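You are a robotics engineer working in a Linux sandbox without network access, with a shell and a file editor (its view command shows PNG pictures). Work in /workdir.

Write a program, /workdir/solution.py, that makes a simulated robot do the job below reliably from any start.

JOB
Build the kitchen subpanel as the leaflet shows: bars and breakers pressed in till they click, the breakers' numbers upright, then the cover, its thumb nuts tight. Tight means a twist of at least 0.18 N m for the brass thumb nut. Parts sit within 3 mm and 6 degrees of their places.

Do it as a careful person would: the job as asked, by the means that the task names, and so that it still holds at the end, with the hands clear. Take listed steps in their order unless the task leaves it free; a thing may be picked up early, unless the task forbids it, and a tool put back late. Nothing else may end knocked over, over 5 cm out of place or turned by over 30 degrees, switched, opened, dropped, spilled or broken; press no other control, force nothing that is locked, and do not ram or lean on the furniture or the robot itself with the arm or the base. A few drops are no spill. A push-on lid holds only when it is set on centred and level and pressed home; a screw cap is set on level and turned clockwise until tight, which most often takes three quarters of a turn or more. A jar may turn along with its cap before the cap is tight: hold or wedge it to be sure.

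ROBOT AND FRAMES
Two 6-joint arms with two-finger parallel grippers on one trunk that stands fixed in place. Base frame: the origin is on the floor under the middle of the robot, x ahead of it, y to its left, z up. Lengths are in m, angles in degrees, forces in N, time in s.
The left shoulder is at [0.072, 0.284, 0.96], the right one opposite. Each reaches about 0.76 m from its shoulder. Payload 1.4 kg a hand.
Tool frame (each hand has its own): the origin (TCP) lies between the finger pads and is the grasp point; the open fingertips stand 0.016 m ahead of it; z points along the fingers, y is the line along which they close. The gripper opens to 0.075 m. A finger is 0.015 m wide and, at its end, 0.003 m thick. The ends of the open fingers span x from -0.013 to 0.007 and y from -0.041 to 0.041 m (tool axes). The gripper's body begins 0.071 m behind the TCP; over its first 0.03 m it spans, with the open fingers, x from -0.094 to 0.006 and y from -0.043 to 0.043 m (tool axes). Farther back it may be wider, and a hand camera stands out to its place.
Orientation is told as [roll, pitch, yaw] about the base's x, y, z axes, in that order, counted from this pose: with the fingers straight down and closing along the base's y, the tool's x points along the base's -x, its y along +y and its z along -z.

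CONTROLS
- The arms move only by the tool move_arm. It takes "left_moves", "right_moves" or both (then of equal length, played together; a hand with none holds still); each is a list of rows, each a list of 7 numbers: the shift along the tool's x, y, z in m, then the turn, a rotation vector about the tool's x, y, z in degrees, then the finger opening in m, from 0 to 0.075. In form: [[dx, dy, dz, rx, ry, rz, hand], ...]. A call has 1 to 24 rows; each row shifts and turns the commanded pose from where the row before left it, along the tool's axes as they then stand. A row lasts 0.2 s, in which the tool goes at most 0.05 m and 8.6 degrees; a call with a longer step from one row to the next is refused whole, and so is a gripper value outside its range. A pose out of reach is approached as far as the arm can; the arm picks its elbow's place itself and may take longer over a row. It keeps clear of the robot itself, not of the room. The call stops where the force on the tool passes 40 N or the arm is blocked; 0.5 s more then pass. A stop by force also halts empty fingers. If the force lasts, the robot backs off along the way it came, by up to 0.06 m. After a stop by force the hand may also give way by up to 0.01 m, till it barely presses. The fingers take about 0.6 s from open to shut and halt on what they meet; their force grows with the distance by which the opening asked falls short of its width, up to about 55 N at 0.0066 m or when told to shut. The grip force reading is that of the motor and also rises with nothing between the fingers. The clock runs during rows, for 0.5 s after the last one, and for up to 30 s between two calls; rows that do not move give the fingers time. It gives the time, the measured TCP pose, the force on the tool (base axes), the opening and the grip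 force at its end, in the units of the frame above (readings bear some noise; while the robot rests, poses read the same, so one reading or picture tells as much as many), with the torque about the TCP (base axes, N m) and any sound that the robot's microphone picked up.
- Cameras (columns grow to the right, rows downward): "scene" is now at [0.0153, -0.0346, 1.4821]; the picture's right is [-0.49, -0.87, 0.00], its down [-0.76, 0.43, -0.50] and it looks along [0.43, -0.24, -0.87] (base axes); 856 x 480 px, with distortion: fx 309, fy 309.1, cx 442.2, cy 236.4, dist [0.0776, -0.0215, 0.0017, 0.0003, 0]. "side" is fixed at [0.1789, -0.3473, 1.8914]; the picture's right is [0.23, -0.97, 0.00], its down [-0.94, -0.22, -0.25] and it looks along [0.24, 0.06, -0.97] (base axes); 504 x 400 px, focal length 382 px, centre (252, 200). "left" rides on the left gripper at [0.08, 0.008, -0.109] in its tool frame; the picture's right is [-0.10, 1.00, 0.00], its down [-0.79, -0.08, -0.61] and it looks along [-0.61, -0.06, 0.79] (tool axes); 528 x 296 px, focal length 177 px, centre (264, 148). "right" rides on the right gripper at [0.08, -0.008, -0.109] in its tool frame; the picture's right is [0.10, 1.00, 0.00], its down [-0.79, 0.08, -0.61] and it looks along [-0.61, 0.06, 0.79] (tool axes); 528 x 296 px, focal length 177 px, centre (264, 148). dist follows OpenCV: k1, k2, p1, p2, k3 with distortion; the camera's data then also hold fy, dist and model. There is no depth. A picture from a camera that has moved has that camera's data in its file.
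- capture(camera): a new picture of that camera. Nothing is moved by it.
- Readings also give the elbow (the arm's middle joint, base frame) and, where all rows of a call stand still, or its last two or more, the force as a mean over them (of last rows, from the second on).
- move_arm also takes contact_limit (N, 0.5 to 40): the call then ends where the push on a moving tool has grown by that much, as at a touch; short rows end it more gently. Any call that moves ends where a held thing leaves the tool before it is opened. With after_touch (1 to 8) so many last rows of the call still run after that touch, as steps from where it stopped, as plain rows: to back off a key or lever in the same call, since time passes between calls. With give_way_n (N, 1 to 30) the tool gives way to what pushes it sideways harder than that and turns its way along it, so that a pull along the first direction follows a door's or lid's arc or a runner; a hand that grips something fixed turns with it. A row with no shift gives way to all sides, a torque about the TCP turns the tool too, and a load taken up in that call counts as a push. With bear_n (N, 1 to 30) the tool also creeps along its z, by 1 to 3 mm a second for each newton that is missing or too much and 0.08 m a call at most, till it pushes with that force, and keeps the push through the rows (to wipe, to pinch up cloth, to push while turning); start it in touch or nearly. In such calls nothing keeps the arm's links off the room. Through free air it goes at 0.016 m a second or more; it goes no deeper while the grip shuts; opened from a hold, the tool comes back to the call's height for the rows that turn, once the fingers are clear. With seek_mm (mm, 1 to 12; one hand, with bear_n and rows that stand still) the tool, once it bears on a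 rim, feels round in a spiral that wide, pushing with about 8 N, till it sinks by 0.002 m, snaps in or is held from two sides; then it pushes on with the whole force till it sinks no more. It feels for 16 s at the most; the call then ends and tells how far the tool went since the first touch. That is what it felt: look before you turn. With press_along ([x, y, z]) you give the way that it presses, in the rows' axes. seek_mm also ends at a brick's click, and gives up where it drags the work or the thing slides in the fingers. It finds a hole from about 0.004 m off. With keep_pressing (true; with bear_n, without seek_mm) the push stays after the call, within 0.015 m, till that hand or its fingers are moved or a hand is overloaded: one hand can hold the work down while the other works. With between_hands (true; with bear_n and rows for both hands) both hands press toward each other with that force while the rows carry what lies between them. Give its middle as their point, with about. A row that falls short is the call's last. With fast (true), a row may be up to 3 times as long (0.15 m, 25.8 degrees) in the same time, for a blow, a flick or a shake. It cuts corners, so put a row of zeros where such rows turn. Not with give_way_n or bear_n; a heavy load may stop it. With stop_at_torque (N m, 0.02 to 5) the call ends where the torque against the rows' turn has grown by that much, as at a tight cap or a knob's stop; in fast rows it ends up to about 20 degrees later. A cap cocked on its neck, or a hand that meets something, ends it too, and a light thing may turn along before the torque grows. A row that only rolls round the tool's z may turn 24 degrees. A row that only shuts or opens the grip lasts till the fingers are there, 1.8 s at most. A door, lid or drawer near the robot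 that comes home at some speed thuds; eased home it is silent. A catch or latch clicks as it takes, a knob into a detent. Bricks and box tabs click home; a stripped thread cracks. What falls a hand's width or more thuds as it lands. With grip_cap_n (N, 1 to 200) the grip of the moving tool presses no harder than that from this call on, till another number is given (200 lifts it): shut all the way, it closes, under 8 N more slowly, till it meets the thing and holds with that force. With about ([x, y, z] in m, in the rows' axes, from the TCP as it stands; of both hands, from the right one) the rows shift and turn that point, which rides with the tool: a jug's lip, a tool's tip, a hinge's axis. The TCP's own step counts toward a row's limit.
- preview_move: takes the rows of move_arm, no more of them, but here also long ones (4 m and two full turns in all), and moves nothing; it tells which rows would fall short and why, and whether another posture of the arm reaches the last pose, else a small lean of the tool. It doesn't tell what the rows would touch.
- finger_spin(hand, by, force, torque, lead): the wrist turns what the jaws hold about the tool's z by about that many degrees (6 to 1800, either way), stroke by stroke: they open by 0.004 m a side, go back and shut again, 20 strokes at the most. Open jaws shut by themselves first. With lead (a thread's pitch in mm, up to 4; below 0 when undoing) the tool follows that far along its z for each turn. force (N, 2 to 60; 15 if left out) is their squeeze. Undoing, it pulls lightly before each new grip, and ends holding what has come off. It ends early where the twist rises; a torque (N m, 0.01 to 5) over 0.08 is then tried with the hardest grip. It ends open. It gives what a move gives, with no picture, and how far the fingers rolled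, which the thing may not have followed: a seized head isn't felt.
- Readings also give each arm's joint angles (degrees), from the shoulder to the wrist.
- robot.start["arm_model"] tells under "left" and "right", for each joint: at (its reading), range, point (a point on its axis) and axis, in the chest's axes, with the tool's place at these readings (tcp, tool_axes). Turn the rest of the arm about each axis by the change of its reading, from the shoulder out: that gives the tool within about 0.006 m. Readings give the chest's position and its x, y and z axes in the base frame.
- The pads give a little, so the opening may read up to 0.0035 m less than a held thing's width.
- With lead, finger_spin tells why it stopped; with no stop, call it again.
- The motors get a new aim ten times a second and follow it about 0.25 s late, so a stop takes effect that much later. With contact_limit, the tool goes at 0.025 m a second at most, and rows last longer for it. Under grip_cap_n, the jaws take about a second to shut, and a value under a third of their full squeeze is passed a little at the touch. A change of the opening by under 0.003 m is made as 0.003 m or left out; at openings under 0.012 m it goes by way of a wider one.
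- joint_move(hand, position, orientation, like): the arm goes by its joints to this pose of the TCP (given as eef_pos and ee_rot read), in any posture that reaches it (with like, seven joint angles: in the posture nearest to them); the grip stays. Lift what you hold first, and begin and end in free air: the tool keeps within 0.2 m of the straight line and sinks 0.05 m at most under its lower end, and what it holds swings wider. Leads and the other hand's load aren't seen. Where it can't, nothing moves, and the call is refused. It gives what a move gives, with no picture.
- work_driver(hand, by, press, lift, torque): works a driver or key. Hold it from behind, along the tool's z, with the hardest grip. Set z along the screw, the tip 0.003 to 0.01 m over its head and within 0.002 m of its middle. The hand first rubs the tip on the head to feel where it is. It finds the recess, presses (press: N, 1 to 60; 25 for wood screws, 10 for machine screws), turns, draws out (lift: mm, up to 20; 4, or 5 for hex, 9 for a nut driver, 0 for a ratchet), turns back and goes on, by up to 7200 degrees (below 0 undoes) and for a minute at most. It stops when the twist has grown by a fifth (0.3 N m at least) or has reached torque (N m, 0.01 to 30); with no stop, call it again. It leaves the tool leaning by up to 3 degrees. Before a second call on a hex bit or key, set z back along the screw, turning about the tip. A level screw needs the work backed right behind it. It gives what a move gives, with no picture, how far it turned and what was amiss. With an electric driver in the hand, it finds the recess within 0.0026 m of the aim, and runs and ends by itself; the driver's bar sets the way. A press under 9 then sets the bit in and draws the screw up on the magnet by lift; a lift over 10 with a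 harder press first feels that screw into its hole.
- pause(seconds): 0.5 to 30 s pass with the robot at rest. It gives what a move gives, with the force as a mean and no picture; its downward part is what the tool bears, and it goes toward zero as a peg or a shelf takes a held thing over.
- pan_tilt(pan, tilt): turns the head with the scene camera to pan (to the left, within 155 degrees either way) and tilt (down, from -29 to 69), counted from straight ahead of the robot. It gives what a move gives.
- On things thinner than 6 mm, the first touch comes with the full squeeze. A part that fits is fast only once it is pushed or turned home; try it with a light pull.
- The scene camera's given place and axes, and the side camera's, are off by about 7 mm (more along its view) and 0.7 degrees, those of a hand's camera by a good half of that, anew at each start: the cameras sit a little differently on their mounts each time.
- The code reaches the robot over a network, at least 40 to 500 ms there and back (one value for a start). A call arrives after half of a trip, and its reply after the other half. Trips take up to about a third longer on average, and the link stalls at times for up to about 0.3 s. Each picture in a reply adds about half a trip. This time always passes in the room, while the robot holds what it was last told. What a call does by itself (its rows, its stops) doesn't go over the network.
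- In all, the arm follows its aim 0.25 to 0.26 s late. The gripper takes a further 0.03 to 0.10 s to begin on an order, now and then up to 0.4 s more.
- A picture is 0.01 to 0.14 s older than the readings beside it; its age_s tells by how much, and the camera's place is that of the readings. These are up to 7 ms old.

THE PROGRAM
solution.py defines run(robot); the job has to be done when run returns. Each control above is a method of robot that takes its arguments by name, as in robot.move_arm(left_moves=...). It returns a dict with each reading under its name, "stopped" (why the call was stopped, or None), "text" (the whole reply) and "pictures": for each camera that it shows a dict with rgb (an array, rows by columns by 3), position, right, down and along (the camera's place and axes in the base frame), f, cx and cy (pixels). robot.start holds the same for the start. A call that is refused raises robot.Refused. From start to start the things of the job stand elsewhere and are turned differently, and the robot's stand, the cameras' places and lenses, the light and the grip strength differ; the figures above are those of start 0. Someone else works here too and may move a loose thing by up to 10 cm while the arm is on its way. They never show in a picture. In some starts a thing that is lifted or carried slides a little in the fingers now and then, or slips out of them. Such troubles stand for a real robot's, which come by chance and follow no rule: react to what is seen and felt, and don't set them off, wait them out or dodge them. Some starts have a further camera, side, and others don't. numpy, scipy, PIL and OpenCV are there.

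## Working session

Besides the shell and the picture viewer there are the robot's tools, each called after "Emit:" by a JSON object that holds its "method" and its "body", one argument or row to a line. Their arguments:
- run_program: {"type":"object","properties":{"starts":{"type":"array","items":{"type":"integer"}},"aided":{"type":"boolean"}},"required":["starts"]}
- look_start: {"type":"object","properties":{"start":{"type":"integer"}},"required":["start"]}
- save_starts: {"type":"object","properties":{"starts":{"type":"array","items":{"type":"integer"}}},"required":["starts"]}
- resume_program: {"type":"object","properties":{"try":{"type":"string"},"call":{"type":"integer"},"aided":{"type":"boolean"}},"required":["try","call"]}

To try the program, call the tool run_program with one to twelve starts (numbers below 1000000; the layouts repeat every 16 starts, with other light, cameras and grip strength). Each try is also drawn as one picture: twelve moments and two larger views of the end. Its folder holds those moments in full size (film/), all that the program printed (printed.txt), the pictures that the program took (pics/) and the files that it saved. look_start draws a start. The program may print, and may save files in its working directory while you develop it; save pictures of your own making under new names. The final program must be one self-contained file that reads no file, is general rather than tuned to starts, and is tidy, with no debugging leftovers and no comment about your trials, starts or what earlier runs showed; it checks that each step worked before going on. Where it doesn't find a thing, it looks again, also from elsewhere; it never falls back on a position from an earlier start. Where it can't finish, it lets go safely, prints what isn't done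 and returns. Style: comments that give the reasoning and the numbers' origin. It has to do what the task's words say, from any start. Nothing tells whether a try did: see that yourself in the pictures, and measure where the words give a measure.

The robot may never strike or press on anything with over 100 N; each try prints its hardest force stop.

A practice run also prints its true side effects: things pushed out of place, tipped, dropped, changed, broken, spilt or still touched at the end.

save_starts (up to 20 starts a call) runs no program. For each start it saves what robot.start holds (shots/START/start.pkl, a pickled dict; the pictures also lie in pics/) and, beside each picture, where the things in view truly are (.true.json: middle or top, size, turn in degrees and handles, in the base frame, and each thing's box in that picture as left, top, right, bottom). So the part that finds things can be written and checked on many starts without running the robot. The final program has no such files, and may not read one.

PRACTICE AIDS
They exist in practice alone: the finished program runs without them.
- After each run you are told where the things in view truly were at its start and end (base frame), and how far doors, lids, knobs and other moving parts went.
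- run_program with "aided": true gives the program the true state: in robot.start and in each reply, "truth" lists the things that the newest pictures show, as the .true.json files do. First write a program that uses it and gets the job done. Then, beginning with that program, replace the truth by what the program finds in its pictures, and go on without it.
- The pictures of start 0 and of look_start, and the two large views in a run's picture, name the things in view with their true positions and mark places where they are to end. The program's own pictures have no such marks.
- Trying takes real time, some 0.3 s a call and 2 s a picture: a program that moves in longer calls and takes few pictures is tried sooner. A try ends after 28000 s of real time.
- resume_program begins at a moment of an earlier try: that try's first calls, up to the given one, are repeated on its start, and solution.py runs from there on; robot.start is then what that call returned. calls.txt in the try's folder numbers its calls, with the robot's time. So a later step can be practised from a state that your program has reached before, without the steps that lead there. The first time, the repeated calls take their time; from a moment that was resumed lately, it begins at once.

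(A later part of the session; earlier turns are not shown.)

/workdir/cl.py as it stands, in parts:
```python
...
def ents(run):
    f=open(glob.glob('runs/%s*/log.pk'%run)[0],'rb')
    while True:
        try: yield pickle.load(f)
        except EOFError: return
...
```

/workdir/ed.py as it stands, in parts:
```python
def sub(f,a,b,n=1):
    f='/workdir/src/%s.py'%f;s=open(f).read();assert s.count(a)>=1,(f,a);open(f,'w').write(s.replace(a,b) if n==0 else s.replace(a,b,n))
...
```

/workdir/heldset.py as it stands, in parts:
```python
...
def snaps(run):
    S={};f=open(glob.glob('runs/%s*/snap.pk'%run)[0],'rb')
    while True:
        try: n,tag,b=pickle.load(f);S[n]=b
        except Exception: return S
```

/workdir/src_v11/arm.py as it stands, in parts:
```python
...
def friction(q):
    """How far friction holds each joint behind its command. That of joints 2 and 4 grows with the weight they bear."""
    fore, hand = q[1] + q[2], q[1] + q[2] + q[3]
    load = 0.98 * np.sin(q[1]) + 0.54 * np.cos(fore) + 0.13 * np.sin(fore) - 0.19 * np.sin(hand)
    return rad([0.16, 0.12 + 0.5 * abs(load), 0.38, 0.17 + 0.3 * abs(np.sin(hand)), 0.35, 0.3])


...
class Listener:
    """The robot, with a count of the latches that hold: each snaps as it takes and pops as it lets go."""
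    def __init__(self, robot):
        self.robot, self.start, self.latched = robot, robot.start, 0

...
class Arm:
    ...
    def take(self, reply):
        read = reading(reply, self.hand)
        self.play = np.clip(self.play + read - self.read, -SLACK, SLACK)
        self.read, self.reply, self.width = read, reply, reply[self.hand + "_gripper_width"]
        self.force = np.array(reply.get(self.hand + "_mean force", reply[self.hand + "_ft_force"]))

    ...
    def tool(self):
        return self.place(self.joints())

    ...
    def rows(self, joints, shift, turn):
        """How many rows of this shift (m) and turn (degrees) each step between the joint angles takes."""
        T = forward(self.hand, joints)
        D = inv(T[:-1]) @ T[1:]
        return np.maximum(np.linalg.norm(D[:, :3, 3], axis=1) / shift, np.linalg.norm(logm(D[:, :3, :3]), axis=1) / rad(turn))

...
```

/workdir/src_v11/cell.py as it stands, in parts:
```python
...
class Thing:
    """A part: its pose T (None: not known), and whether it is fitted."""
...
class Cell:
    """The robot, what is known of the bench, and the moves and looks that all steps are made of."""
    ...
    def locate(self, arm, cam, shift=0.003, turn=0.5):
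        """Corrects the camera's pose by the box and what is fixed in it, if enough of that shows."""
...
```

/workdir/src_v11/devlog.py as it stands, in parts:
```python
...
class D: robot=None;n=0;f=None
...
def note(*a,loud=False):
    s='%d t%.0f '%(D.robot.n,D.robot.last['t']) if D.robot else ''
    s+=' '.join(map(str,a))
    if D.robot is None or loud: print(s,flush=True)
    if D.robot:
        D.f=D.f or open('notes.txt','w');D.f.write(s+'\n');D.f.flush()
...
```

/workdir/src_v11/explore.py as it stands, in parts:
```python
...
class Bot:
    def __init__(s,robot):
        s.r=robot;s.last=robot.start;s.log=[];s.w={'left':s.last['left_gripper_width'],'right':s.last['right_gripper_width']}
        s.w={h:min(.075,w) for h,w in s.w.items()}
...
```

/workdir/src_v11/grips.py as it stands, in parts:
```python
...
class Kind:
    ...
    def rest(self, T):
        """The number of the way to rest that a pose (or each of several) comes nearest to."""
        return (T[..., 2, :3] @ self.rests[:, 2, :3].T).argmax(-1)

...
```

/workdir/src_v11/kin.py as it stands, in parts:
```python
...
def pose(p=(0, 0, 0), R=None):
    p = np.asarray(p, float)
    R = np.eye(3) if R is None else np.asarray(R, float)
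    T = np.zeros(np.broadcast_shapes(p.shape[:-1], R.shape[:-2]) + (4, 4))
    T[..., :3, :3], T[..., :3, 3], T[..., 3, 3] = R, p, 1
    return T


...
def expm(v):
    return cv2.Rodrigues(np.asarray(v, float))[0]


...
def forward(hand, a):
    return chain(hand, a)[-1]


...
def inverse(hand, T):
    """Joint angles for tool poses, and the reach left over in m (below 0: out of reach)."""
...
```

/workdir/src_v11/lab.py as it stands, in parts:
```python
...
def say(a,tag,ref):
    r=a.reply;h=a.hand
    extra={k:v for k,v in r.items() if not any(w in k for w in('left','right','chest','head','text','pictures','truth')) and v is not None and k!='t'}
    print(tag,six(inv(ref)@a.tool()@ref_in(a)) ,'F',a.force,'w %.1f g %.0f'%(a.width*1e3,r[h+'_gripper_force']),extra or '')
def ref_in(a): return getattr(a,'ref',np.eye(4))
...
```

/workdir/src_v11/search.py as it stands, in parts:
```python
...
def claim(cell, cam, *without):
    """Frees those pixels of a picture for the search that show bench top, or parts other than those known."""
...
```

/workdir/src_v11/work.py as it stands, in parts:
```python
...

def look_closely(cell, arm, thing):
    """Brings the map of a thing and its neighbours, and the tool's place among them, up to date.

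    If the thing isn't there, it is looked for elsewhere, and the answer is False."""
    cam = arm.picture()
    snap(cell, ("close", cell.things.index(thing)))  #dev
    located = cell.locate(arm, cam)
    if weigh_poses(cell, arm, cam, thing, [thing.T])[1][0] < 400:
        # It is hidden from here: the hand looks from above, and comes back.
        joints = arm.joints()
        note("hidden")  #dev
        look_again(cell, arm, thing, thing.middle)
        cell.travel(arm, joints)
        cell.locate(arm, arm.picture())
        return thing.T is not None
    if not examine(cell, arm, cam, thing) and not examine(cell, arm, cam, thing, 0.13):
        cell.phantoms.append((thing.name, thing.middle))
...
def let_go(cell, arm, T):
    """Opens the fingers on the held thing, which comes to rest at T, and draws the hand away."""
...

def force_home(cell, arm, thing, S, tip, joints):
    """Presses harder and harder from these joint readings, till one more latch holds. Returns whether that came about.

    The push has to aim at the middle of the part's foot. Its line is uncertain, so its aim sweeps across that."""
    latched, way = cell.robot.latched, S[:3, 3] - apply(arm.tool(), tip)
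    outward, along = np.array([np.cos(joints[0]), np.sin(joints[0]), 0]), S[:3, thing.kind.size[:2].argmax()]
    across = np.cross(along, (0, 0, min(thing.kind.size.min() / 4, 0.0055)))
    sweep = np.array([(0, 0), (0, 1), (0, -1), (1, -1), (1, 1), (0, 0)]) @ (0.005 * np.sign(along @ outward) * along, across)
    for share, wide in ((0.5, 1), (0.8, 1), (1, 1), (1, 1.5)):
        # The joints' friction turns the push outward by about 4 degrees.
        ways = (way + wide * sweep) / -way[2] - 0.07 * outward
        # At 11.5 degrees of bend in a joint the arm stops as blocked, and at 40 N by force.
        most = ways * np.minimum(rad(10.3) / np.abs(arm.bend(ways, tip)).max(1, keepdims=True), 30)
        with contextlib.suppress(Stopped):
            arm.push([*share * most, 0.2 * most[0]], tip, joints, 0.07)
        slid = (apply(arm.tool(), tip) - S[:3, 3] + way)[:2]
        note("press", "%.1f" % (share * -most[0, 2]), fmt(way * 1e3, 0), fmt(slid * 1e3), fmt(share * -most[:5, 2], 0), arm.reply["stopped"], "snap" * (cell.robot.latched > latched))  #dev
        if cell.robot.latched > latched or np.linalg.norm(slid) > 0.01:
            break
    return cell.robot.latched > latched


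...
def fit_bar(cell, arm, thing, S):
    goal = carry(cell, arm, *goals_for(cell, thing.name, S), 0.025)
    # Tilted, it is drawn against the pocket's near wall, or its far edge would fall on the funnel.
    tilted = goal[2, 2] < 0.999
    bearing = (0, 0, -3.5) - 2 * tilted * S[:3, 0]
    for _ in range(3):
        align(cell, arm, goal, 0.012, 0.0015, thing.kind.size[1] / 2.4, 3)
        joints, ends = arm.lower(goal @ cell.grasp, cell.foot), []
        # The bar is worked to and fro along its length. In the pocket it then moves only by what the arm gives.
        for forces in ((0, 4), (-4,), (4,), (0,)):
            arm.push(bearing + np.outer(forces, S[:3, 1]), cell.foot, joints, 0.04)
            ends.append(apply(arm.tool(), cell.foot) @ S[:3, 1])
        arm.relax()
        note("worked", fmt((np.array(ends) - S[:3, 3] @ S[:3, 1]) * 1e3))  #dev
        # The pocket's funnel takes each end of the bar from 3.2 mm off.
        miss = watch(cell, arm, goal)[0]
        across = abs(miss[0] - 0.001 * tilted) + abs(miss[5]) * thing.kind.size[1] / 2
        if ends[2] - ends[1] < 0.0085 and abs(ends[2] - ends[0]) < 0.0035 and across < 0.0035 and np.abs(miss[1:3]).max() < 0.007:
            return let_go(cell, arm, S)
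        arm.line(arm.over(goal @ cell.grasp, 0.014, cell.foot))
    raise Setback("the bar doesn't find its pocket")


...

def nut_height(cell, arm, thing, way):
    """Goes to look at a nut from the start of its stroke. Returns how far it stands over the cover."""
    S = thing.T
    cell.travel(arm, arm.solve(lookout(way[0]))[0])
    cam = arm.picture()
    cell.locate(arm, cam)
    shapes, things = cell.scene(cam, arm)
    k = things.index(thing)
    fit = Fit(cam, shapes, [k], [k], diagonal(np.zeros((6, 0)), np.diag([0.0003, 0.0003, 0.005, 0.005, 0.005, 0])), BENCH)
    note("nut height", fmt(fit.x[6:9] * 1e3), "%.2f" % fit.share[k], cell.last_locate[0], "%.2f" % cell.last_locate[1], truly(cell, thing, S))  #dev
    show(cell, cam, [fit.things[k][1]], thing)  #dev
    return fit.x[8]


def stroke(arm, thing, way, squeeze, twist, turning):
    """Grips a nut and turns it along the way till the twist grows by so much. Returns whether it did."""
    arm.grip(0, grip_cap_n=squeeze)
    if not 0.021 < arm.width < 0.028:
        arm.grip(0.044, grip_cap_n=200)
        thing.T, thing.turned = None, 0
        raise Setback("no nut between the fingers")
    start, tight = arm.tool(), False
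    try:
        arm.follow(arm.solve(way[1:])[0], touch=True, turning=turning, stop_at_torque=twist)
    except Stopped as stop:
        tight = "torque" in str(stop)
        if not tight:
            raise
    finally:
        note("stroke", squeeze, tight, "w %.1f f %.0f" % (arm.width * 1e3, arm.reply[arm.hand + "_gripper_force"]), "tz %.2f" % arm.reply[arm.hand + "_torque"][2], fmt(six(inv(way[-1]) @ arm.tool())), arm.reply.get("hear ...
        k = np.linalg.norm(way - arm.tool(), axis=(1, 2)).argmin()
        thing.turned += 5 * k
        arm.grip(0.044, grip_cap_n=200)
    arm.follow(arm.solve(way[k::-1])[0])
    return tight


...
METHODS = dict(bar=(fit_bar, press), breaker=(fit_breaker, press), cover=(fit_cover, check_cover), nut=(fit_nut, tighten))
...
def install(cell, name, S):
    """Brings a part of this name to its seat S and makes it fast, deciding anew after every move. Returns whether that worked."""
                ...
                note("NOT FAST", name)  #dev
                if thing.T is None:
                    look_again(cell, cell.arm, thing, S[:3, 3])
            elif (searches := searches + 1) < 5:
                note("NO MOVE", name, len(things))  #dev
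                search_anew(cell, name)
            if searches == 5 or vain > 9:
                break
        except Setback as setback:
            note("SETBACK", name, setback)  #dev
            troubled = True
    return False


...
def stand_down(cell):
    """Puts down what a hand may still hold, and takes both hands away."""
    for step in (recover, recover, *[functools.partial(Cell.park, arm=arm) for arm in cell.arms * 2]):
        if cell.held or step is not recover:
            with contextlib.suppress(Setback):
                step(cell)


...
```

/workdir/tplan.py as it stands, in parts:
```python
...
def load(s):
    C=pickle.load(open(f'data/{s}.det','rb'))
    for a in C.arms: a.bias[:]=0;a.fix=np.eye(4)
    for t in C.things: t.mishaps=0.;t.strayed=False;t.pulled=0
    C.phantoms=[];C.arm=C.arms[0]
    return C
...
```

```bash
cd /workdir && cat src/search.py
```

```text
from cell import *

BENCH_TOP = [block("bench", (1000 * BENCH_FRONT, 215), (-660, 600), (-1, 0))]
# The cartons are masked with 15 mm to spare: a yellow one's edge would pass for brass.
CLUTTER = FURNISHINGS + [(FURNISHINGS[-1][0] - 0.015, FURNISHINGS[-1][1] + 0.015)]
FAR = 9.0


def head_picture(cell, pan):
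    for arm in cell.arms:
        cell.park(arm)
    cell.robot.pan_tilt(pan=float(pan), tilt=52)
    cam = Camera(cell.robot, "scene")
    for arm in cell.arms:
        joints = chain(arm.hand, arm.joints())
        links = np.concatenate([np.linspace(a[:3, 3], b[:3, 3], 5) for a, b in zip(joints, joints[1:])])
        cover_up(cam.hidden, cam, [([block("body", 60, 60, 60)], pose(p)) for p in links])
    return cam


def find_box(cell):
    """Finds the box by its copper and its edges. Its pose as the head camera gives it anchors all that follows."""
    look, rng = Look(BOX, "copper"), np.random.default_rng(0)
    for pan in (-5, -30, 20, -15, 10):
        cam = head_picture(cell, pan)
        P = cam.on_plane(np.stack(np.meshgrid(np.arange(cam.w), np.arange(cam.h)), -1), BENCH)
        cam.free = FAR * (1 - cam.hidden) * (np.abs(P[..., 0] - 0.58) < 0.33) * (np.abs(P[..., 1]) < 0.75)
        # Wherever the robot stands, the strip 0.4 to 0.64 m ahead of it is mostly bare bench.
        weigh_colours(cam, bench_colour(cam.image[(np.abs(P[..., 0] - 0.52) < 0.12) & (np.abs(P[..., 1]) < 0.9)]))
        seeds = look.seeds([cam], [np.eye(4)], 12000, rng)
        seeds = seeds[seeds[:, 0, 0] > 0.85]
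        if len(seeds):
            rough = look.climb([cam], seeds, rng)[0][0]
            root = diagonal(np.zeros((6, 0)), np.diag([0.008, 0.008, 0.004, 0.003, 0.003, 0.04]))
            fit = max((Fit(cam, [(BOX, pose(shift) @ rough)], [0], [0], root, BENCH)
                       for shift in ((0, 0, 0), (0, 0.012, 0), (0, -0.012, 0), (-0.008, 0, 0))), key=lambda f: f.share[0])
            if fit.share[0] > 0.45:
                T = fit.things[0][1]
                cell.box = pose((*T[:2, 3], BENCH), rot(2, logm(T[:3, :3])[2]))
                cam.T = cell.box @ inv(T) @ cam.T
                return cam
    return None


def head_view(cell, turn):
    """A picture from the head, turned by so many degrees from the box, with the camera's pose corrected by the box."""
    cam = head_picture(cell, np.degrees(np.arctan2(cell.box[1, 3], cell.box[0, 3])) + turn)
    shapes, things = cell.scene()
    Fit(cam, shapes, [k for k, t in enumerate(things) if t is None or t.home], [], loose(0.005, 0.5), BENCH)
    return cam


def hand_view(cell, arm, target, eye):
    """A picture from a hand; target and eye are in the box's frame."""
    joints = cell.viewpoint(arm, apply(cell.box, target), apply(cell.box, eye))
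    if joints is None:
        return []
    cell.travel(arm, joints)
    cam = arm.picture()
    cell.locate(arm, cam)
    return [cam]


def claim(cell, cam, *without):
    """Frees those pixels of a picture for the search that show bench top, or parts other than those known."""
    first = cam.bench is None
    if first:
        cam.bench = cover_up(np.zeros_like(cam.hidden), cam, [(BENCH_TOP, cell.box)]) * (1 - cam.hidden)
        cam.bench *= 1 - cover_up(np.zeros_like(cam.hidden), cam, [(CLUTTER + [block("steel", 103, 153, (0, RIM))], cell.box)])
    known = [([(lo - 0.002, hi + 0.002) for lo, hi, *_ in t.kind.blocks], t.T) for t in cell.things if t.T is not None and t not in without and t is not cell.held]
    cam.free, cam.explained = FAR * cam.bench * (1 - cover_up(np.zeros_like(cam.hidden), cam, known)), np.zeros_like(cam.hidden)
    if first:
        # A picture with little bench in it goes by the last one of its camera that had enough.
        if np.count_nonzero(cam.free) > 6000:
            cell.bench_colours[cam.name] = bench_colour(cam.image[cam.free > 0])
        weigh_colours(cam, cell.bench_colours.get(cam.name, COLOURS[0, 0]))


def explain(cam, shapes, v, u):
    """For these pixels: the depth of the scene of known things, and the odds of the paint that it has there."""
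    depth, paint, up, _ = cast(cam.T[:3, 3], cam.rays(np.c_[u, v]), shapes, BENCH)
    # Bench in deep shade looks like a side of it.
    return depth, np.maximum(cam.odds[v, u, 2 * paint + (up < 0.5)], np.where(paint == 0, cam.odds[v, u, 1], -100)) / 100


def claim_all(cell, cam, thing):
    """Frees for the search also what lies in or on the box and the known things."""
    claim(cell, cam, thing)
    shapes = [s for s, t in zip(*cell.scene()) if t is not thing]
    empty = np.zeros_like(cam.hidden)
    mask = cover_up(empty.copy(), cam, [(BENCH_TOP, cell.box)]) * (1 - cover_up(empty, cam, [(CLUTTER, cell.box)])) * (1 - cam.hidden)
    for v, u in np.array_split(np.array(np.nonzero(mask)), 24, 1):
        depth, odds = explain(cam, shapes, v, u)
        cam.free[v, u], cam.explained[v, u] = depth + 0.002, np.maximum(odds, 0)
    # The known things' outlines are uncertain by a pixel.
    cam.explained = cv2.dilate(cam.explained, np.ones((2, 2)))


def detect(cell, cams, thing, near=None, within=0.15, askew=False):
    """The best-supported poses for a thing, the best first: resting on the bench, or with askew tilted and up to 8 cm higher."""
    look, rests, rng = look_of(thing.name), thing.kind.rests, np.random.default_rng(0)
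    for cam in cams:
        (claim_all if askew else claim)(cell, cam, thing)
    if askew:
        tilts = Rotation.from_rotvec(rng.normal(size=(3000, 3)) * rng.uniform(0, 0.5, (3000, 1))).as_matrix()
        rests = pose(rng.uniform(0, 0.08, (3000, 1)) * (0, 0, 1), tilts) @ rng.choice(rests, 3000)
    seeds = look.seeds(cams, rests, 15000 if askew else 3000, rng)
    if near is not None:
        seeds = seeds[np.linalg.norm(apply(seeds, look.middle[None])[:, 0] - near, axis=1) < within]
    # No thing stands inside another: its core, 8 mm in from each face, has to be clear of them all.
    core = look.middle + np.maximum(thing.kind.size / 2 - 0.008, 0) * (np.indices((3, 3, 3)).reshape(3, -1).T - 1)
    seeds = seeds[clearance(apply(seeds, core), np.zeros(len(core)), cell.solids(thing)[1:]) > -0.008 * askew]
    if near is None:
        for name, middle in cell.phantoms:
            seeds = seeds[(name != thing.name) | (np.linalg.norm(apply(seeds, look.middle[None])[:, 0] - middle, axis=1) > 0.025)]
    if not len(seeds):
        return []
    poses, scores, agreements = look.climb(cams, seeds, rng)
    for keep in (24, 6) if askew else ():
        seeds = np.concatenate([poses, seeds])
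        poses, scores, agreements = look.climb(cams, seeds, rng, keep, (0, 0, 0))
    return list(poses[(agreements > (0.1 if askew else 0.2)) & (scores > 0.6 * scores[0])])


def weigh_poses(cell, arm, cam, thing, poses):
    """Draws the scene pixel by pixel with the thing at each pose.

    Returns per pose: by how much it beats the scene without the thing, per pixel of it, and the number of those pixels."""
    mask = cover_up(np.zeros_like(cam.hidden), cam, [([(thing.shape.low, thing.shape.high)], T) for T in poses]) * (1 - cam.hidden)
    step = int(mask.sum() / 4000) + 1
    v, u = np.argwhere(mask)[::step].T
    behind, without = explain(cam, [s for s, t in zip(*cell.scene(cam, arm)) if t is not thing], v, u)
    rows = []
    for T in poses:
        dist, paint, up, which = cast(cam.T[:3, 3], cam.rays(np.c_[u, v]), [(thing.shape, T)], BENCH)
        front = (which == 0) & (dist < behind)
        rows.append((step * (cam.odds[v, u, 2 * paint + (up < 0.5)] / 100 - without)[front].sum(), step * front.sum()))
    return np.array(rows, float).T


def judge(cell, arm, cam, thing, poses, shift=0.004, turn=4):
    """Fits a thing's edges to a picture from each of the poses.

    Returns the fitted poses, their merits, and whether the picture bears each out by both colours and edges."""
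    old, found, shares = thing.T, [], np.zeros(len(poses))
    for k, thing.T in enumerate(poses):
        shares[k] = cell.refit(arm, cam, thing, shift, turn, 0 if thing.resting else turn + 1).share.max()
        found.append(thing.T)
    thing.T = old
    gains, areas = weigh_poses(cell, arm, cam, thing, found)
    cell.last_judge = gains / (areas + 1), areas, shares  #dev
    return np.array(found), gains / (areas.max() + 1) + shares, (areas > 150) & (shares > 0.3) & (gains / (areas + 1) + 2 * shares > 1.1)


def lookalikes(thing, poses, cam):
    """The poses and those that colours hardly tell from them: a breaker with its ends swapped, a lying bar rolled over."""
    kind, eye, found = thing.kind, cam.T[:3, 3], list(poses)
    for T in poses:
        if "breaker" in thing.name:
            found.append(T @ pose(R=rot(2, np.pi)))
        elif "bar" in thing.name and kind.resting(T) and kind.rest(T) < 3:
            # Each shows its upper face at the same place in the picture.
            ray = apply(T, kind.middle) * (1, 1, 2) - (0, 0, BENCH) - eye
            for rest in kind.rests[:3]:
                top = eye + ray * (BENCH + 2 * apply(rest, kind.middle)[2] - eye[2]) / ray[2]
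                found.append(pose((*top[:2], BENCH), rot(2, np.arctan2(-T[0, 1], T[1, 1]))) @ rest)
    found, distinct = np.array(found), []
    middles = apply(found, kind.middle[None])[:, 0]
    for k, T in enumerate(found):
        if not (kind.alike(found[distinct], T) & (np.linalg.norm(middles[distinct] - middles[k], axis=1) < 0.004)).any():
            distinct.append(k)
    return found[distinct]


def decide(thing, poses, merits):
    """The number of the best pose. One view may not show which way a thing lies, so what earlier ones showed counts too."""
    merits = merits + (0 if thing.T is None else thing.lead * thing.kind.alike(poses, thing.T))
    best = merits.argmax()
    thing.lead = min(merits[best] - merits[~thing.kind.alike(poses, poses[best])].max(initial=-9), 0.1 if thing.T is None else 0.25)
    return best


def examine(cell, arm, cam, thing, reach=0.02):
    """Sets a thing's pose by a close picture, seeking it within this reach. Returns whether it is there."""
    claim(cell, cam, thing)
    poses = lookalikes(thing, [thing.T] + detect(cell, [cam], thing, thing.middle, reach)[:4], cam)
    poses, merits, borne = judge(cell, arm, cam, thing, poses)
    k = decide(thing, poses, merits)
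    note("examine", thing.name, *[fmt(v, 2) for v in cell.last_judge[::2]], fmt(cell.last_judge[1][k], 0), k, borne[k], fmt(six(inv(thing.T) @ poses[k]), 0), "lead %.2f" % thing.lead)  #dev
    show(cell, cam, [poses[k]], thing)  #dev
    thing.T = poses[k] if borne[k] else thing.T
    return borne[k]


def confirm(cell, cams, thing, poses):
    """The best of the poses at the first place where one of the three pictures that show most of it bears that out; or None."""
    while poses:
        middles = apply(np.array(poses), thing.kind.middle[None])[:, 0]
        near = np.linalg.norm(middles - middles[0], axis=1) < 0.03
        shown = np.array([look_of(thing.name).score([cam], poses[0][None])[1][0] for cam in cams])
        rivals = lookalikes(thing, np.array(poses)[near], cams[shown.argmax()])
        verdicts = [judge(cell, None, cams[k], thing, rivals) for k in np.argsort(-shown)[:3] if shown[k]]
        best = decide(thing, rivals, sum((merits for _, merits, _ in verdicts), np.zeros(len(rivals))))
        for found, _, borne in verdicts:
            if borne[best]:
                return found[best]
        poses = list(np.array(poses)[~near])
    return None


def refit_held(cell, arm, cam):
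    """Finds the held thing's pose in the fingers. Returns the share of its edges that were found.

    Between flat pads it stays within a millimetre or two of where it was gripped, unless its weight has drawn it down."""
    thing, rng, tool = cell.held, np.random.default_rng(0), cam.T @ inv(arm.mount)
    shapes, things = cell.scene(cam, arm)
    k, gripped = things.index(thing), tool @ inv(cell.anchor)
    claim(cell, cam)
    cam.free = FAR * (1 - cam.hidden)
    downs = np.linspace(cell.down, -tool[2, :3], 9) * (1, 0, 1)
    downs /= np.linalg.norm(downs, axis=1, keepdims=True)
    shifts = (rot(1, rng.normal(size=1500) * 0.1) @ rng.choice(downs, 1500)[..., None])[..., 0] * rng.uniform(0.005, 0.035, (1500, 1))
    slides = tool @ pose(PAD + shifts, rot(1, rng.normal(size=1500) * 0.05)) @ pose(-PAD) @ inv(cell.anchor)
    # A bar's screws repeat every 10 mm, so it may have been gripped that far from where it seemed to be.
    firm = [gripped @ pose((0, y, 0)) for y in (0, 0.01, -0.01)[:3 if "bar" in thing.name and abs(cell.anchor[1, 1]) < 0.5 else 1]]
    starts = firm + [tool @ inv(cell.grasp)] * cell.slid + list(foremost(slides, look_of(thing.name).score([cam], slides)[0], 3, 0.006))
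    poses, shares, doubts = [], [], []
    for n, T in enumerate(starts):
        grasp, shapes[k] = inv(T) @ tool, (thing.shape, T)
        # Blur makes a thing look nearer or farther, so along the line of sight a picture hardly outweighs the pose at the grip.
        ray = (cam.T[:3, 3] - apply(T, thing.kind.middle)) @ T[:3, :3]
        slide = 0.0016 * (np.eye(3) - 0.5 * np.outer(ray, ray) / (ray @ ray)) if n < len(firm) else 0.003 * np.eye(3)
        turn = grasp[:3, :3] * rad([0.7, 3, 0.7])
        root = np.block([[slide @ grasp[:3, :3] * (1, 0.25, 1), np.cross(apply(grasp, PAD), turn.T).T], [np.zeros((3, 3)), turn]])
        fit = Fit(cam, shapes, [k], [k], diagonal(np.zeros((6, 0)), root), BENCH)
        moved = inv(tool) @ fit.things[k][1] @ cell.anchor
        shift = (apply(moved, PAD) - PAD) * (1, 0, 1)
        along = (downs @ shift).max()
        doubt = 2 * logm(moved[:3, :3])[1] ** 2
        if n < len(firm):
            doubt += 0.08 * bool(n) + 0.02 * (np.linalg.solve(root, fit.x[6:])[:3] ** 2).sum()
        else:
            doubt += 0.15 if along > 0.003 and np.sqrt(shift @ shift - along ** 2 + 1e-12) < 0.002 + 0.2 * along else np.inf
        poses.append(fit.things[k][1]), shares.append(fit.share[k]), doubts.append(doubt)
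    gains, areas = weigh_poses(cell, arm, cam, thing, poses)
    best = (gains / (areas.max() + 1) + shares - doubts).argmax()
    cell.last_held = (gains / (areas.max() + 1), np.array(shares), np.array(doubts), [inv(tool) @ T for T in poses], best)  #dev
    cell.grasp, cell.slid = inv(poses[best]) @ tool, int(best >= len(firm))
    if not cell.slid:
        cell.anchor = inv(firm[best]) @ tool
    return shares[best]


def survey_views(cell):
    """Pictures of the whole bench, in sets, each from other places than the one before."""
    left, right = cell.arms
    for shift in (0, 0.06, -0.05):
        cams = [head_view(cell, -18 + 250 * shift)]
        for arm, spots in ((left, ((0.14, 0.05), (-0.17, 0))), (right, ((0.14, -0.1), (0.08, -0.33), (-0.12, -0.42), (-0.16, -0.2)))):
            for x, y in spots:
                cams += hand_view(cell, arm, (x, y + shift, 0), (x - 0.03, y + 2 * shift, 0.26))
        yield cams


def find_missing(cell, cams, guess=False):
    """Looks in the pictures for each thing whose pose isn't known. One that has strayed may also lie askew or in the box.

    With guess, the likeliest pose will do where the pictures bear none out."""
    for thing in cell.things:
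        if thing.T is None:
            poses = detect(cell, cams, thing)[:4]
            T = confirm(cell, cams, thing, poses)
            if T is None and thing.strayed:
                askew = detect(cell, cams, thing, askew=True)[:4]
                T, poses = confirm(cell, cams, thing, askew), poses + askew
            if thing.strayed or T is None: note("find", thing.name, T is not None, len(poses), fmt(six(inv(cell.box) @ (poses[0] if T is None else T)), 0) if poses else "")  #dev
            thing.T = poses[0] if T is None and guess and poses else T
            for cam in cams[-1:] if thing.strayed and thing.T is not None else (): show(cell, cam, [thing.T], thing)  #dev
    return all(thing.T is not None for thing in cell.things)


def survey(cell, cams=()):
    """Looks over the bench till all things are found."""
    cams = list(cams)
    for k, more in enumerate(survey_views(cell)):
        cams = cams[-12:] + more
        if find_missing(cell, cams, k > 0):
            break


def look_again(cell, arm, thing, centre):
    """Finds a thing that is not where it was: first from above that place, then over the whole bench."""
    thing.T, thing.strayed, cams, (x, y, _) = None, True, [], apply(inv(cell.box), centre)
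    for dx, dy in ((-0.03, 0), (-0.08, 0.1), (-0.08, -0.1)):
        cams += hand_view(cell, arm, (x, y, 0), (x + dx, y + dy, 0.27))
    find_missing(cell, cams)
    if thing.T is None:
        survey(cell, cams)
```

```bash
cd /workdir && cat src/devlog.py src/tap.py; ls *.py | tr '\n' ' '
```

```text
"""Development only: notes and marked-up pictures."""
from colours import *
import os,time,resource
class D: robot=None;n=0;f=None
def six(T): return np.r_[T[:3,3]*1e3,np.degrees(logm(T[:3,:3]))]
def fmt(v,n=1): return '['+' '.join('%.*f'%(n,x) for x in np.ravel(v))+']'
def mmd(v): return fmt(np.asarray(v)*[1e3,1e3,1e3,57.3,57.3,57.3])
def note(*a,loud=False):
    s='%d t%.0f '%(D.robot.n,D.robot.last['t']) if D.robot else ''
    s+=' '.join(map(str,a))
    if D.robot is None or loud: print(s,flush=True)
    if D.robot:
        D.f=D.f or open('notes.txt','w');D.f.write(s+'\n');D.f.flush()
def truly(C,thing,T):
    """truth minus belief (mm), box-relative, for the nearest true thing of that kind in the last picture"""
    tr=getattr(D.robot,'truth',None) if D.robot else None
    if not tr: return ''
    bx=TRUEBOX(C);m=apply(bx@inv(C.box)@T,thing.kind.middle)
    c=[np.array(t['centre'])-m for t in tr if thing.name.split()[0] in t['name'] and 'centre' in t]
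    return 'T'+fmt(min(c,key=np.linalg.norm)*1e3) if c else ''
def TRUEBOX(C): return pose((*(C.box[:2,3]/.05).round()*.05,.73))
def show(cell,cam,poses=(),thing=None,arm=None):
    if D.robot is None: return
    shapes=[(BOX,cell.box)]+[(t.shape,t.T) for t in cell.things if t.T is not None and t is not thing]+[(thing.shape,T) for T in poses]
    e=Edges(cam,shapes,range(len(shapes)),BENCH)
    im=cv2.resize(cam.rgb[:240,:,::-1] if cam.name!='scene' else cam.rgb[...,::-1],None,fx=2,fy=2,interpolation=cv2.INTER_CUBIC);im=(255*(im/255.)**.7).astype('uint8')
    for u,w in zip(e.uv,e.which): cv2.circle(im,tuple(((u+.5)*16-4).round().astype(int)),5,(255,0,255) if w>=len(shapes)-len(poses) else (0,255,0),-1,cv2.LINE_AA,3)
    cv2.putText(im,str(D.robot.n),(5,im.shape[0]-8),0,.7,(0,255,255),2)
    os.makedirs('m',exist_ok=True);cv2.imwrite('m/%d.jpg'%D.robot.n,im)
def save(C,name):
    import pickle
    r=C.robot;C.robot=None;C.ledger=r.latched
    for a in C.arms: a.robot=None
    os.makedirs('c',exist_ok=True);pickle.dump(C,open('c/%d.cell'%D.robot.n,'wb'));note('saved',name,'cpu %.0f rss %d'%(time.process_time(),resource.getrusage(0).ru_maxrss/1024))
    C.robot=r
    for a in C.arms: a.robot=r
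def snap(C,tag):
    import pickle
    r=C.robot
    if D.robot is None: return
    C.robot=None
    for a in C.arms: a.robot=None
    with open('snap.pk','ab') as f: pickle.dump((D.robot.n,tag,pickle.dumps(C)),f)
    C.robot=r
    for a in C.arms: a.robot=r
def restore(robot,run,n):
    import pickle
    C=pickle.load(open('/workdir/runs/%s/c/%d.cell'%(run,n),'rb'));robot.n=n;C.robot=robot=Listener(robot);robot.latched=C.__dict__.get('ledger',len(C.clicked))
    for t in C.things: t.__dict__.setdefault('pressed',0);t.__dict__.setdefault('turned',0)
    for a in C.arms: a.robot=robot;a.wound=np.zeros(6)
    for t in C.things: t.__dict__.setdefault('lead',0.);t.__dict__.setdefault('pulled',0);t.__dict__.setdefault('strayed',False)
    C.__dict__.setdefault('arm',C.arms[0]);C.__dict__.setdefault('origin',None);C.__dict__.setdefault('slid',False)
    return C
def restof(k,T): return 'USSEEX'[int(np.argmax(k.rests[:,2,:3]@T[2,:3]))]
def desc(t,steps):
    k=t.kind;o=restof(k,t.T)+fmt(t.middle[:2]*1e3,0)
    for a,g,A,B in steps:
        lean=lambda T:np.degrees(np.arccos(np.clip(-(T@k.tools[g])[2,2],-1,1)))
        o+='-%s%s%.0f/%.0f-%s'%(a.hand[0],'xyz'[np.abs(k.tools[g][:3,1]).argmax()],lean(A),lean(B),restof(k,B))
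    return o
"""Development only: records calls and pictures."""
import pickle,zlib,time
import numpy as np
class Tap:
    def __init__(s,r):
        s.r=r;s.start=r.start;s.Refused=r.Refused;s.last=r.start;s.f=open('log.pk','wb');s.tag='';s.truth=None;s.n=0;s.t0=time.time();s.limit=1e9;s.slim={k:v for k,v in r.start.items() if k not in('pictures','truth')}
    def note(s,**kw):
        pickle.dump(dict(kw,n=s.n),s.f);s.f.flush()
    def __getattr__(s,name):
        def call(**kw):
            if time.time()-s.t0>s.limit: raise TimeoutError('wall limit')
            r=getattr(s.r,name)(**kw);s.n+=1
            if name=='capture':
                s.truth=r.get('truth')
                s.note(call=name,cam=kw['camera'],tag=s.tag,pic=r['pictures'][kw['camera']],truth=r.get('truth'),last=s.slim,heard=r.get('heard'))
            else:
                s.slim={k:v for k,v in r.items() if k not in('pictures','truth')};s.last=r
                s.note(call=name,tag=s.tag,kw=kw,r=s.slim)
            return r
        return call
ba0.py build.py cl.py dev.py drs.py e42.py e43.py e44.py e45.py e46.py ed.py ev.py exs.py fin.py fitbox.py fitbrk.py heard.py heldset.py mkclose.py mkdata.py mkheld.py mkheld2.py mkheld3.py mkheld4.py mkw.py mm.py mont.py mx.py nn.py nuts.py pl.py pops.py prs.py prstat.py q1.py q2.py q3.py slips.py sol_drag.py sol_main.py sol_nut.py sol_nut2.py sol_press.py sol_t.py solution.py st.py st2.py t1.py t2.py t3.py t_kin.py tdet.py tdet8.py tex.py tfar.py tft.py theld.py theld4.py tin.py top.py tplan.py tplan2.py tpress.py tr.py trk.py tw.py tw2.py up.py vdet.py zoom.py 
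```

```bash
cd /workdir && cat > e47.py <<'EOF'
from ed import *
sub('work','''    located = cell.locate(arm, cam)
    if weigh_poses''','''    located = cell.locate(arm, cam)
    claim(cell, cam, thing)
    if weigh_poses''')
sub('work','''        except Setback as setback:
            note("SETBACK", name, setback)  #dev
            troubled = True
''','''        except (Setback, cell.robot.Refused, np.linalg.LinAlgError) as setback:
            note("SETBACK", name, setback)  #dev
            troubled = True
        except (TypeError, ValueError, IndexError, AttributeError, KeyError, NameError, StopIteration):  #dev
            note("CRASH", name, crashed(), loud=True); troubled = True  #dev
''')
sub('arm','self.robot, self.start, self.latched = robot, robot.start, 0','self.robot, self.start, self.Refused, self.latched = robot, robot.start, robot.Refused, 0')
open('src/devlog.py','a').write('''def crashed():
    import traceback,sys
    e=sys.exc_info();D.crashes=getattr(D,'crashes',0)+1
    if D.crashes>3: raise TimeoutError
    return repr(e[1])[:100]+' '+' '.join('%s:%d'%(f.name,f.lineno) for f in traceback.extract_tb(e[2])[1:])
''')
EOF
python e47.py; cat heldset.py | head -40; grep -n "def reading" -A8 src/kin.py; cat src/cam.py | head -30; cat src/grips.py
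```

```text
import sys,os,pickle,glob
os.environ['OPENBLAS_NUM_THREADS']='1'
sys.path[:0]=['/workdir/src','/workdir']
from work import *
import dev
cv2.setNumThreads(1)
def load(blob,e):
    C=pickle.loads(blob);[t.__dict__.setdefault('lead',0.) for t in C.things];arm=C.arms[e['cam']=='right'];arm.robot=dev.Replay(e);return C,arm,arm.picture()
def truth_in_tool(C,arm,cam,e):
    """true centre in the tool frame, whether the box was located"""
    ok=C.locate(arm,cam) is not None;t=C.held;tool=arm.tool();m=apply(tool@inv(C.anchor),t.kind.middle)
    c=[apply(C.box@inv(TRUEBOX(C)),x['centre']) for x in e['truth'] if t.name.split()[0] in x['name'] and 'centre' in x]
    return (apply(inv(tool),min(c,key=lambda c:np.linalg.norm(c-m))) if c else None),ok
if __name__=='__main__':
    out=[]
    for f in sorted(glob.glob('data/held_*.pk')):
        for pics in pickle.load(open(f,'rb')):
            G=None;cs=[]
            for blob,e in pics:
                C,arm,cam=load(blob,e);G=C.anchor if G is None else G;C.anchor=G
                c,ok=truth_in_tool(C,arm,cam,e)
                if c is not None: cs.append((e['n'],c-apply(inv(G),C.held.kind.middle),ok,-arm.tool()[2,:3]))
            if cs:
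                out.append((f[-5:-3],C.held.name,G,cs))
                good=[c for c in cs if c[2]] or cs;d=good[0][1]
                if np.hypot(d[0],d[2])>.0055: print(f[-5:-3],cs[0][0],C.held.name[:5],'xyz'[np.abs(G[:3,1]).argmax()],' '.join(fmt(c[1]*1e3,0)+'?'*(not c[2]) for c in cs[:3]),'g0',fmt(-(C.held.T@G)[2,[0,2]],1),'g',fmt(cs[0][3][[0,2]],1),'pad-mid',fmt((apply(inv(G),C.held.kind.middle)-PAD)[[0,2]]*1e3,0))
    pickle.dump(out,open('data/heldtruth.pk','wb'));print(len(out))
def snaps(run):
    S={};f=open(glob.glob('runs/%s*/snap.pk'%run)[0],'rb')
    while True:
        try: n,tag,b=pickle.load(f);S[n]=b
        except Exception: return S
110:def reading(reply, hand):
111-    """The joint angles in a reply. Angles come rounded to 0.1 degree and the place to 0.1 mm, so all are weighed together."""
112-    q, s = reply[hand + "_joint angles"], 1 if hand == "right" else -1
113-    q = rad([s * q[0], q[1], q[3] - 90, q[4] - 90, -s * (q[5] - 90), -s * q[6]])
114-    weights = np.repeat([rad(0.1) / 0.0001, 1], 3)
115-    J = jacobian(hand, q) * weights[:, None]
116-    return q + np.linalg.solve(J.T @ J + np.eye(6), J.T @ (offset(forward(hand, q), tool_pose(reply, hand)) * weights))
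from kin import *


class Camera:
    """A new picture from the named camera, with its lens and its pose T (camera to base)."""

    def __init__(self, robot, name):
        picture = robot.capture(camera=name)["pictures"][name]
        self.name, self.rgb = name, picture["rgb"]
        u, _, v = np.linalg.svd(np.c_[picture["right"], picture["down"], picture["along"]])
        self.T = pose(picture["position"], u @ v)
        self.f = np.array([picture["f"], picture.get("fy", picture["f"])], float)
        self.c = np.array([picture["cx"], picture["cy"]], float) - 0.5
        self.dist = np.array(picture.get("dist", np.zeros(5)), float)
        self.h, self.w = self.rgb.shape[:2]
        self.image = self.rgb.astype(np.float32)
        # Per pixel: whether the robot hides it, to what depth a part may be sought there, and how well known things explain it.
        self.hidden, self.free, self.explained = np.zeros((3, self.h, self.w), np.float32)
        self.bench = self.odds = None

    def pixels(self, Q):
        """Pixels of points given in the camera's own frame."""
        z = np.maximum(Q[..., 2], 1e-3)
        x, y = Q[..., 0] / z, Q[..., 1] / z
        if self.dist.any():
            k1, k2, p1, p2, k3 = self.dist.tolist()
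            r2 = np.minimum(x * x + y * y, 3.5)
            g = 1 + r2 * (k1 + r2 * (k2 + r2 * k3))
            x, y = x * g + 2 * p1 * x * y + p2 * (r2 + 2 * x * x), y * g + 2 * p2 * x * y + p1 * (r2 + 2 * y * y)
        return np.stack([x * float(self.f[0]) + float(self.c[0]), y * float(self.f[1]) + float(self.c[1])], -1)
from room import *

# The place on a pad that grips: the middle of its last 10 mm.
PAD = np.array([-0.001, 0, 0.011])
FINGERS = GRIPPER[(GRIPPER[:, 4] != 0) & (GRIPPER[:, 2] > 0)]


def grips(axis, width, bites, risk=0.0, fitting=False, step=10):
    """Grasps that close along one of a part's axes with the pads at the bites (mm), from all round that axis.

    Each is (tool pose in the part's frame, width, risk, whether the part may be fitted with it).
    For fitting, a bite's height is that of the fingers' lowest point, since that is what must clear the neighbours."""
    y, first = np.eye(3)[axis], -np.eye(3)[0 if axis == 2 else 2]
    turns = [np.c_[np.cross(s * y, z), s * y, z] for z in rot(axis, rad(np.arange(0, 360, step))) @ first for s in (1, -1)]
    tools = [pose(np.array(bite) / 1000 - R @ PAD, R) for bite in bites for R in turns]
    if fitting:
        tools = [up(T, -(((FINGERS[:, :3] - PAD) @ T[2, :3]) - FINGERS[:, 3]).min()) for T in tools if T[2, 2] < -0.45]
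    return [(T, width / 1000, risk, fitting) for T in tools]


class Kind:
    """A kind of part: its shape, the ways it rests on the bench, and the ways to hold it."""

    def __init__(self, blocks, rests, grasps, alike=1, step=0.002):
        self.shape = Shape(blocks, step)
        self.blocks = [b for b in blocks if np.prod(b[1] - b[0]) > 5e-7]  # for collisions: without labels and screws
        low, high = np.min([b[0] for b in self.blocks], 0), np.max([b[1] for b in self.blocks], 0)
        self.middle, self.size = (low + high) / 2, high - low
        self.rests = np.array([pose((0, 0, np.abs(R[2]) @ self.size / 2) - R @ self.middle, R) for R, _ in rests])
        self.fees = np.array([fee for _, fee in rests])
        self.turns = pose((0, 0, 0), rot(2, np.arange(alike) * 2 * np.pi / alike))
        tools, widths, risks, final = (np.array(v) for v in zip(*grasps))
        # With the jaws 2.5 mm off the part's faces, all else of the part has to be 2 mm from the gripper.
        keep = hand_gap(tools, widths + 0.005, [(self.blocks, np.eye(4))]) > 0.002
        clear = np.array([self.above_bench(T, tools, widths) for T in self.rests])
        keep &= clear.any(0)
        self.tools, self.widths, self.risks, self.final, self.clear = tools[keep], widths[keep], risks[keep], final[keep], clear[:, keep]
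        self.outline = np.unique(np.concatenate([lattice(lo, hi, 0.015) for lo, hi, *_ in self.blocks]).round(3), axis=0)
        self.centre = np.average([(lo + hi) / 2 for lo, hi, *_ in self.blocks], 0, [np.prod(hi - lo) for lo, hi, *_ in self.blocks])

    def rest(self, T):
        """The number of the way to rest that a pose (or each of several) comes nearest to."""
        return (T[..., 2, :3] @ self.rests[:, 2, :3].T).argmax(-1)

    def resting(self, T):
        """Whether it lies flat on the bench at this pose."""
        return np.abs((T - up(self.rests[self.rest(T)], BENCH))[2] / (1, 1, 1, 0.04)).max() < 0.03

    def alike(self, poses, T):
        """Which of the poses face the same way as T, to 50 degrees."""
        return np.einsum("nij,kij->nk", poses[:, :3, :3], (T @ self.turns)[:, :3, :3]).max(1) > 1 + 2 * np.cos(rad(50))

    def footprint(self, rest):
        """Points, in the part's frame, that cover what it stands over when it rests so, 8 mm above the bench."""
        P = apply(self.rests[rest], np.concatenate([lattice(lo, hi, 0.018) for lo, hi, *_ in self.blocks]))
        return apply(inv(self.rests[rest]), np.unique((P * (1, 1, 0) + (0, 0, 0.008)).round(3), axis=0))

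    @staticmethod
    def above_bench(T, tools, widths):
        """Which grasps of a part resting at T point downward and keep the gripper off the bench."""
        tools = T @ tools
        return ((apply(tools, hand_balls(widths)[..., :3])[..., 2] - GRIPPER[:, 3]).min(1) > 0.0015) & (tools[:, 2, 2] < -0.2)


# Ways to rest, each with the planner's fee for putting a part down so (infinite: it is only found so).
UPRIGHT = [(np.eye(3), 0.0)]
ON_SIDE = [(rot(0, rad(a)), 0.0) for a in (90, -90)]


def breaker(paint, poles):
    width, sides = poles * PITCH - 0.8, (0,) if poles == 1 else (-13, 0, 13)
    # Fitted by the number's half of the nose, shallow enough that the neighbours stop the fingers only 10 mm short.
    grasps = grips(1, width, [(7, 0, 51.5)], 0, True) + grips(1, width, [(x, 0, 32) for x in (-25, 25)], 0.2, step=15)
    grasps += grips(0, 40, [(0, y, 55) for y in sides], 0.1)
    grasps += grips(2, 45, [(x, y, 22.5) for x in (-31, 31) for y in sides], 0.2)
    return Kind(breaker_blocks(paint, poles), UPRIGHT + ON_SIDE + [(rot(1, rad(a)), 0.2) for a in (90, -90)], grasps)


def bar(paint, screw, half):
    grasps = [g for y in (0, 0.45, -0.45) + (0.8, -0.8) * (half > 36) for g in grips(0, 14, [(0, y * half, 12)], abs(y), True)]
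    grasps += grips(0, 14, [(0, s * half / 2, 12) for s in (-1, 1)], 0.1)
    grasps += grips(2, 24, [(x, s * 0.6 * half, 12) for x in (-2.5, 2.5) for s in (-1, 0, 1)], 0.1)
    if half < 36:
        grasps += grips(1, 2 * half, [(x, 0, 14) for x in (-2.5, 2.5)], 0.8)
    rests = UPRIGHT + [(rot(1, rad(a)), 0.0) for a in (90, -90)] + [(rot(0, rad(a)), 0.5) for a in (90, -90)]
    return Kind(bar_blocks(paint, screw, half), rests, grasps, 2)


KINDS = {"ground bar": bar("brass", "green", 50), "neutral bar": bar("tin", "tin", 35), "green breaker": breaker("green", 2),
         **{paint + " breaker": breaker(paint, 1) for paint in ("red", "blue", "white")},
         "cover": Kind(cover_blocks(), UPRIGHT, grips(0, 11, [(x, 0, 5) for x in (-40, 40)], 0, True, 5), step=0.004),
         "thumb nut": Kind(nut_blocks(), UPRIGHT, grips(1, 26, [(0, 0, 3.5)], 0, True, 5), 24, 0.0015)}
```

```bash
cd /workdir && cat > mock.py <<'EOF'
"""Kinematic mock: exercises the motion code (no contact, no vision)."""
from tplan import *
import traceback,types
M={k:sys.modules[k] for k in ('arm','cell','search','plan','work','devlog')}
def patch(name,f):
    for m in M.values():
        if hasattr(m,name): setattr(m,name,f)
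class Mock:
    class Refused(Exception): pass
    def __init__(s,C):
        s.C=C;s.q={a.hand:a.read.copy() for a in C.arms};s.cmd={h:q.copy() for h,q in s.q.items()};s.w={h:.075 for h in s.q};s.t=0;s.n=0;s.start=s.reply();s.heard=None
    def reply(s):
        r=dict(t=s.t,stopped=None)
        for h in s.q: r.update({'q'+h:s.q[h].copy(),h+'_gripper_width':s.w[h],h+'_ft_force':[0,0,0],h+'_gripper_force':0,h+'_torque':[0,0,0]})
        return r
    def move_arm(s,left_moves=None,right_moves=None,**o):
        h='left' if left_moves else 'right';rows=left_moves or right_moves;s.n+=1;assert 1<=len(rows)<=24
        T=forward(h,s.cmd[h]);stop=None
        for r in rows:
            assert np.linalg.norm(r[:3])<=.05 and np.linalg.norm(r[3:6])<=8.6 and 0<=r[6]<=.075,r
            T=T@pose(r[:3],expm(rad(np.array(r[3:6]))));s.cmd[h]=inverse(h,T)[0];b=friction(s.q[h]);s.q[h]=np.clip(s.q[h],s.cmd[h]-b,s.cmd[h]+b);s.t+=.2
        w=rows[-1][6]
        if w==0 and s.w[h]>0.03*0 and s.want: w=s.want-.001
        s.w[h]=w;s.t+=.7
        if o.get('stop_at_torque') and np.random.rand()<.2: stop='torque'
        return dict(s.reply(),stopped=stop,heard=s.__dict__.pop('heard',None))
V=os.environ.get('V')
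def note_(*a,**k):
    if a[0] in('SETBACK','CRASH','NO MOVE','rake','drag','MEND') or V: print('  ',R.n,*a,flush=True)
patch('note',note_);patch('reading',lambda r,h:r['q'+h])
for n in('snap','save','show'): patch(n,lambda *a,**k:None)
patch('truly',lambda *a:'')
patch('look_closely',lambda *a:True);patch('examine',lambda *a:True);patch('refit_held',lambda *a:1.);patch('claim',lambda *a:None)
patch('judge',lambda cell,arm,cam,t,poses,*a:(np.array(poses),-np.arange(len(poses)),np.ones(len(poses),bool)))
Arm.picture=lambda s:types.SimpleNamespace(T=s.tool()@s.mount);Cell.locate=lambda *a:None
patch('hand_view',lambda *a:[]);patch('survey',lambda *a:None);patch('nut_height',lambda *a:0.)
def again(cell,arm,t,c):
    T=t.T if t.T is not None else t.lastT;t.T=T
    if not t.resting: t.T=pose((*T[:2,3],BENCH))@t.kind.rests[t.kind.rest(T)]
patch('look_again',again)
Thing.__setattr__=lambda s,k,v:(s.__dict__.__setitem__(k,v),k=='T' and v is not None and s.__dict__.__setitem__('lastT',v))[0]
def wrap(name,pre):
    f=getattr(work,name)
    def g(*a,**k): pre(*a,**k);return f(*a,**k)
    patch(name,g)
wrap('take',lambda c,a,t,g:setattr(R,'want',t.kind.widths[g]));wrap('drag',lambda *a:setattr(R,'want',0));wrap('stroke',lambda *a:setattr(R,'want',.025));wrap('force_home',lambda *a:setattr(R,'heard','snap'))
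def lenient(f):
    def g(cell,arm,thing,S):
        try: f(cell,arm,thing,S)
        except Setback as e:
            if "doesn't find" not in str(e) and 'between' not in str(e): raise
            let_go(cell,arm,S)
    return g
for k,(f,g) in list(METHODS.items()): METHODS[k]=lenient(f),(lambda *a:True) if k=='cover' else g
lo,hi=map(int,sys.argv[1].split(':'))
for s in sys.argv[2:]:
    C=load(s);R=Mock(C);R.want=0;C.robot=Listener(R);C.last_locate=(0,0,0,0,0);C.last_judge=(0,0,0);t0=time.time();C.slid=False
    for t in C.things: t.pressed=t.turned=0
    for a in C.arms: a.robot=C.robot;a.wound=np.zeros(6);a.aim=a.read.copy();a.take(R.start);a.load=0
    for k,(name,S) in enumerate(LEAFLET[:hi]):
        if k<lo:
            t=next(t for t in C.things if t.name==name and not t.home);t.T,t.home=C.box@S,True;C.robot.latched=len(C.clicked)
        elif not install(C,name,C.box@S): print('  FAILED',k,name)
    stand_down(C);print(s,'calls',R.n,'t %.0f cpu %.0f'%(R.t,time.time()-t0),flush=True)
EOF
(timeout 570 python mock.py 0:3 3 8 > o1.txt 2>&1 & timeout 570 python mock.py 9:17 14 1 > o2.txt 2>&1; wait; tail -30 o1.txt o2.txt 2>/dev/null || (tail -n 30 o1.txt; tail -n 30 o2.txt))
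```

```text
   23 rake over 1.5 [185 6 7] [-37 246]
   24 rake down 1.5 [185 6 7] [-37 246]
   154 drag neutral bar 0.3 left [690 165] [-60 0]
3 calls 237 t 412 cpu 37
   36 rake over 1.5 [157 -63 7] [-7 -189]
   37 rake down 1.5 [157 -63 7] [-7 -189]
   188 drag neutral bar 0.7 right [763 -325] [15 26]
   197 drag neutral bar 0.5 right [751 -258] [-53 -91]
8 calls 278 t 485 cpu 46
   201 drag thumb nut 0.2 right [604 -143] [-26 -15]
14 calls 519 t 954 cpu 28
1 calls 881 t 1982 cpu 27
```

```bash
cd /workdir && cat > tclose.py <<'EOF'
from heldset import *
from cl import ents
run='043_start73';S=snaps(run);n=max(S)
e=[e for e in ents(run) if e['n']==n][0]
C,arm,cam=load(S[n],e);t=[t for t in C.things if t.T is not None];t=min(t,key=lambda t:np.linalg.norm(t.middle-arm.tool()[:3,3]))
print(t.name,look_closely(C,arm,t))
EOF
head -12 cl.py; python tclose.py
```

```text
import sys,glob,pickle
import numpy as np
def ents(run):
    f=open(glob.glob('runs/%s*/log.pk'%run)[0],'rb')
    while True:
        try: yield pickle.load(f)
        except EOFError: return
if __name__=='__main__':
  run,a,b=sys.argv[1],int(sys.argv[2]),int(sys.argv[3])
  for e in ents(run):
    if a<=e['n']<=b:
        if e['call']=='move_arm':
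examine white breaker [1.33 1.29] [0.51 0.44] [4166] 0 True [-2 0 -3 0 -0 0] lead 0.20
close  0 0.00 [0.0 0.0 0.0] [1.1 1.2 -2.0]
white breaker True
```

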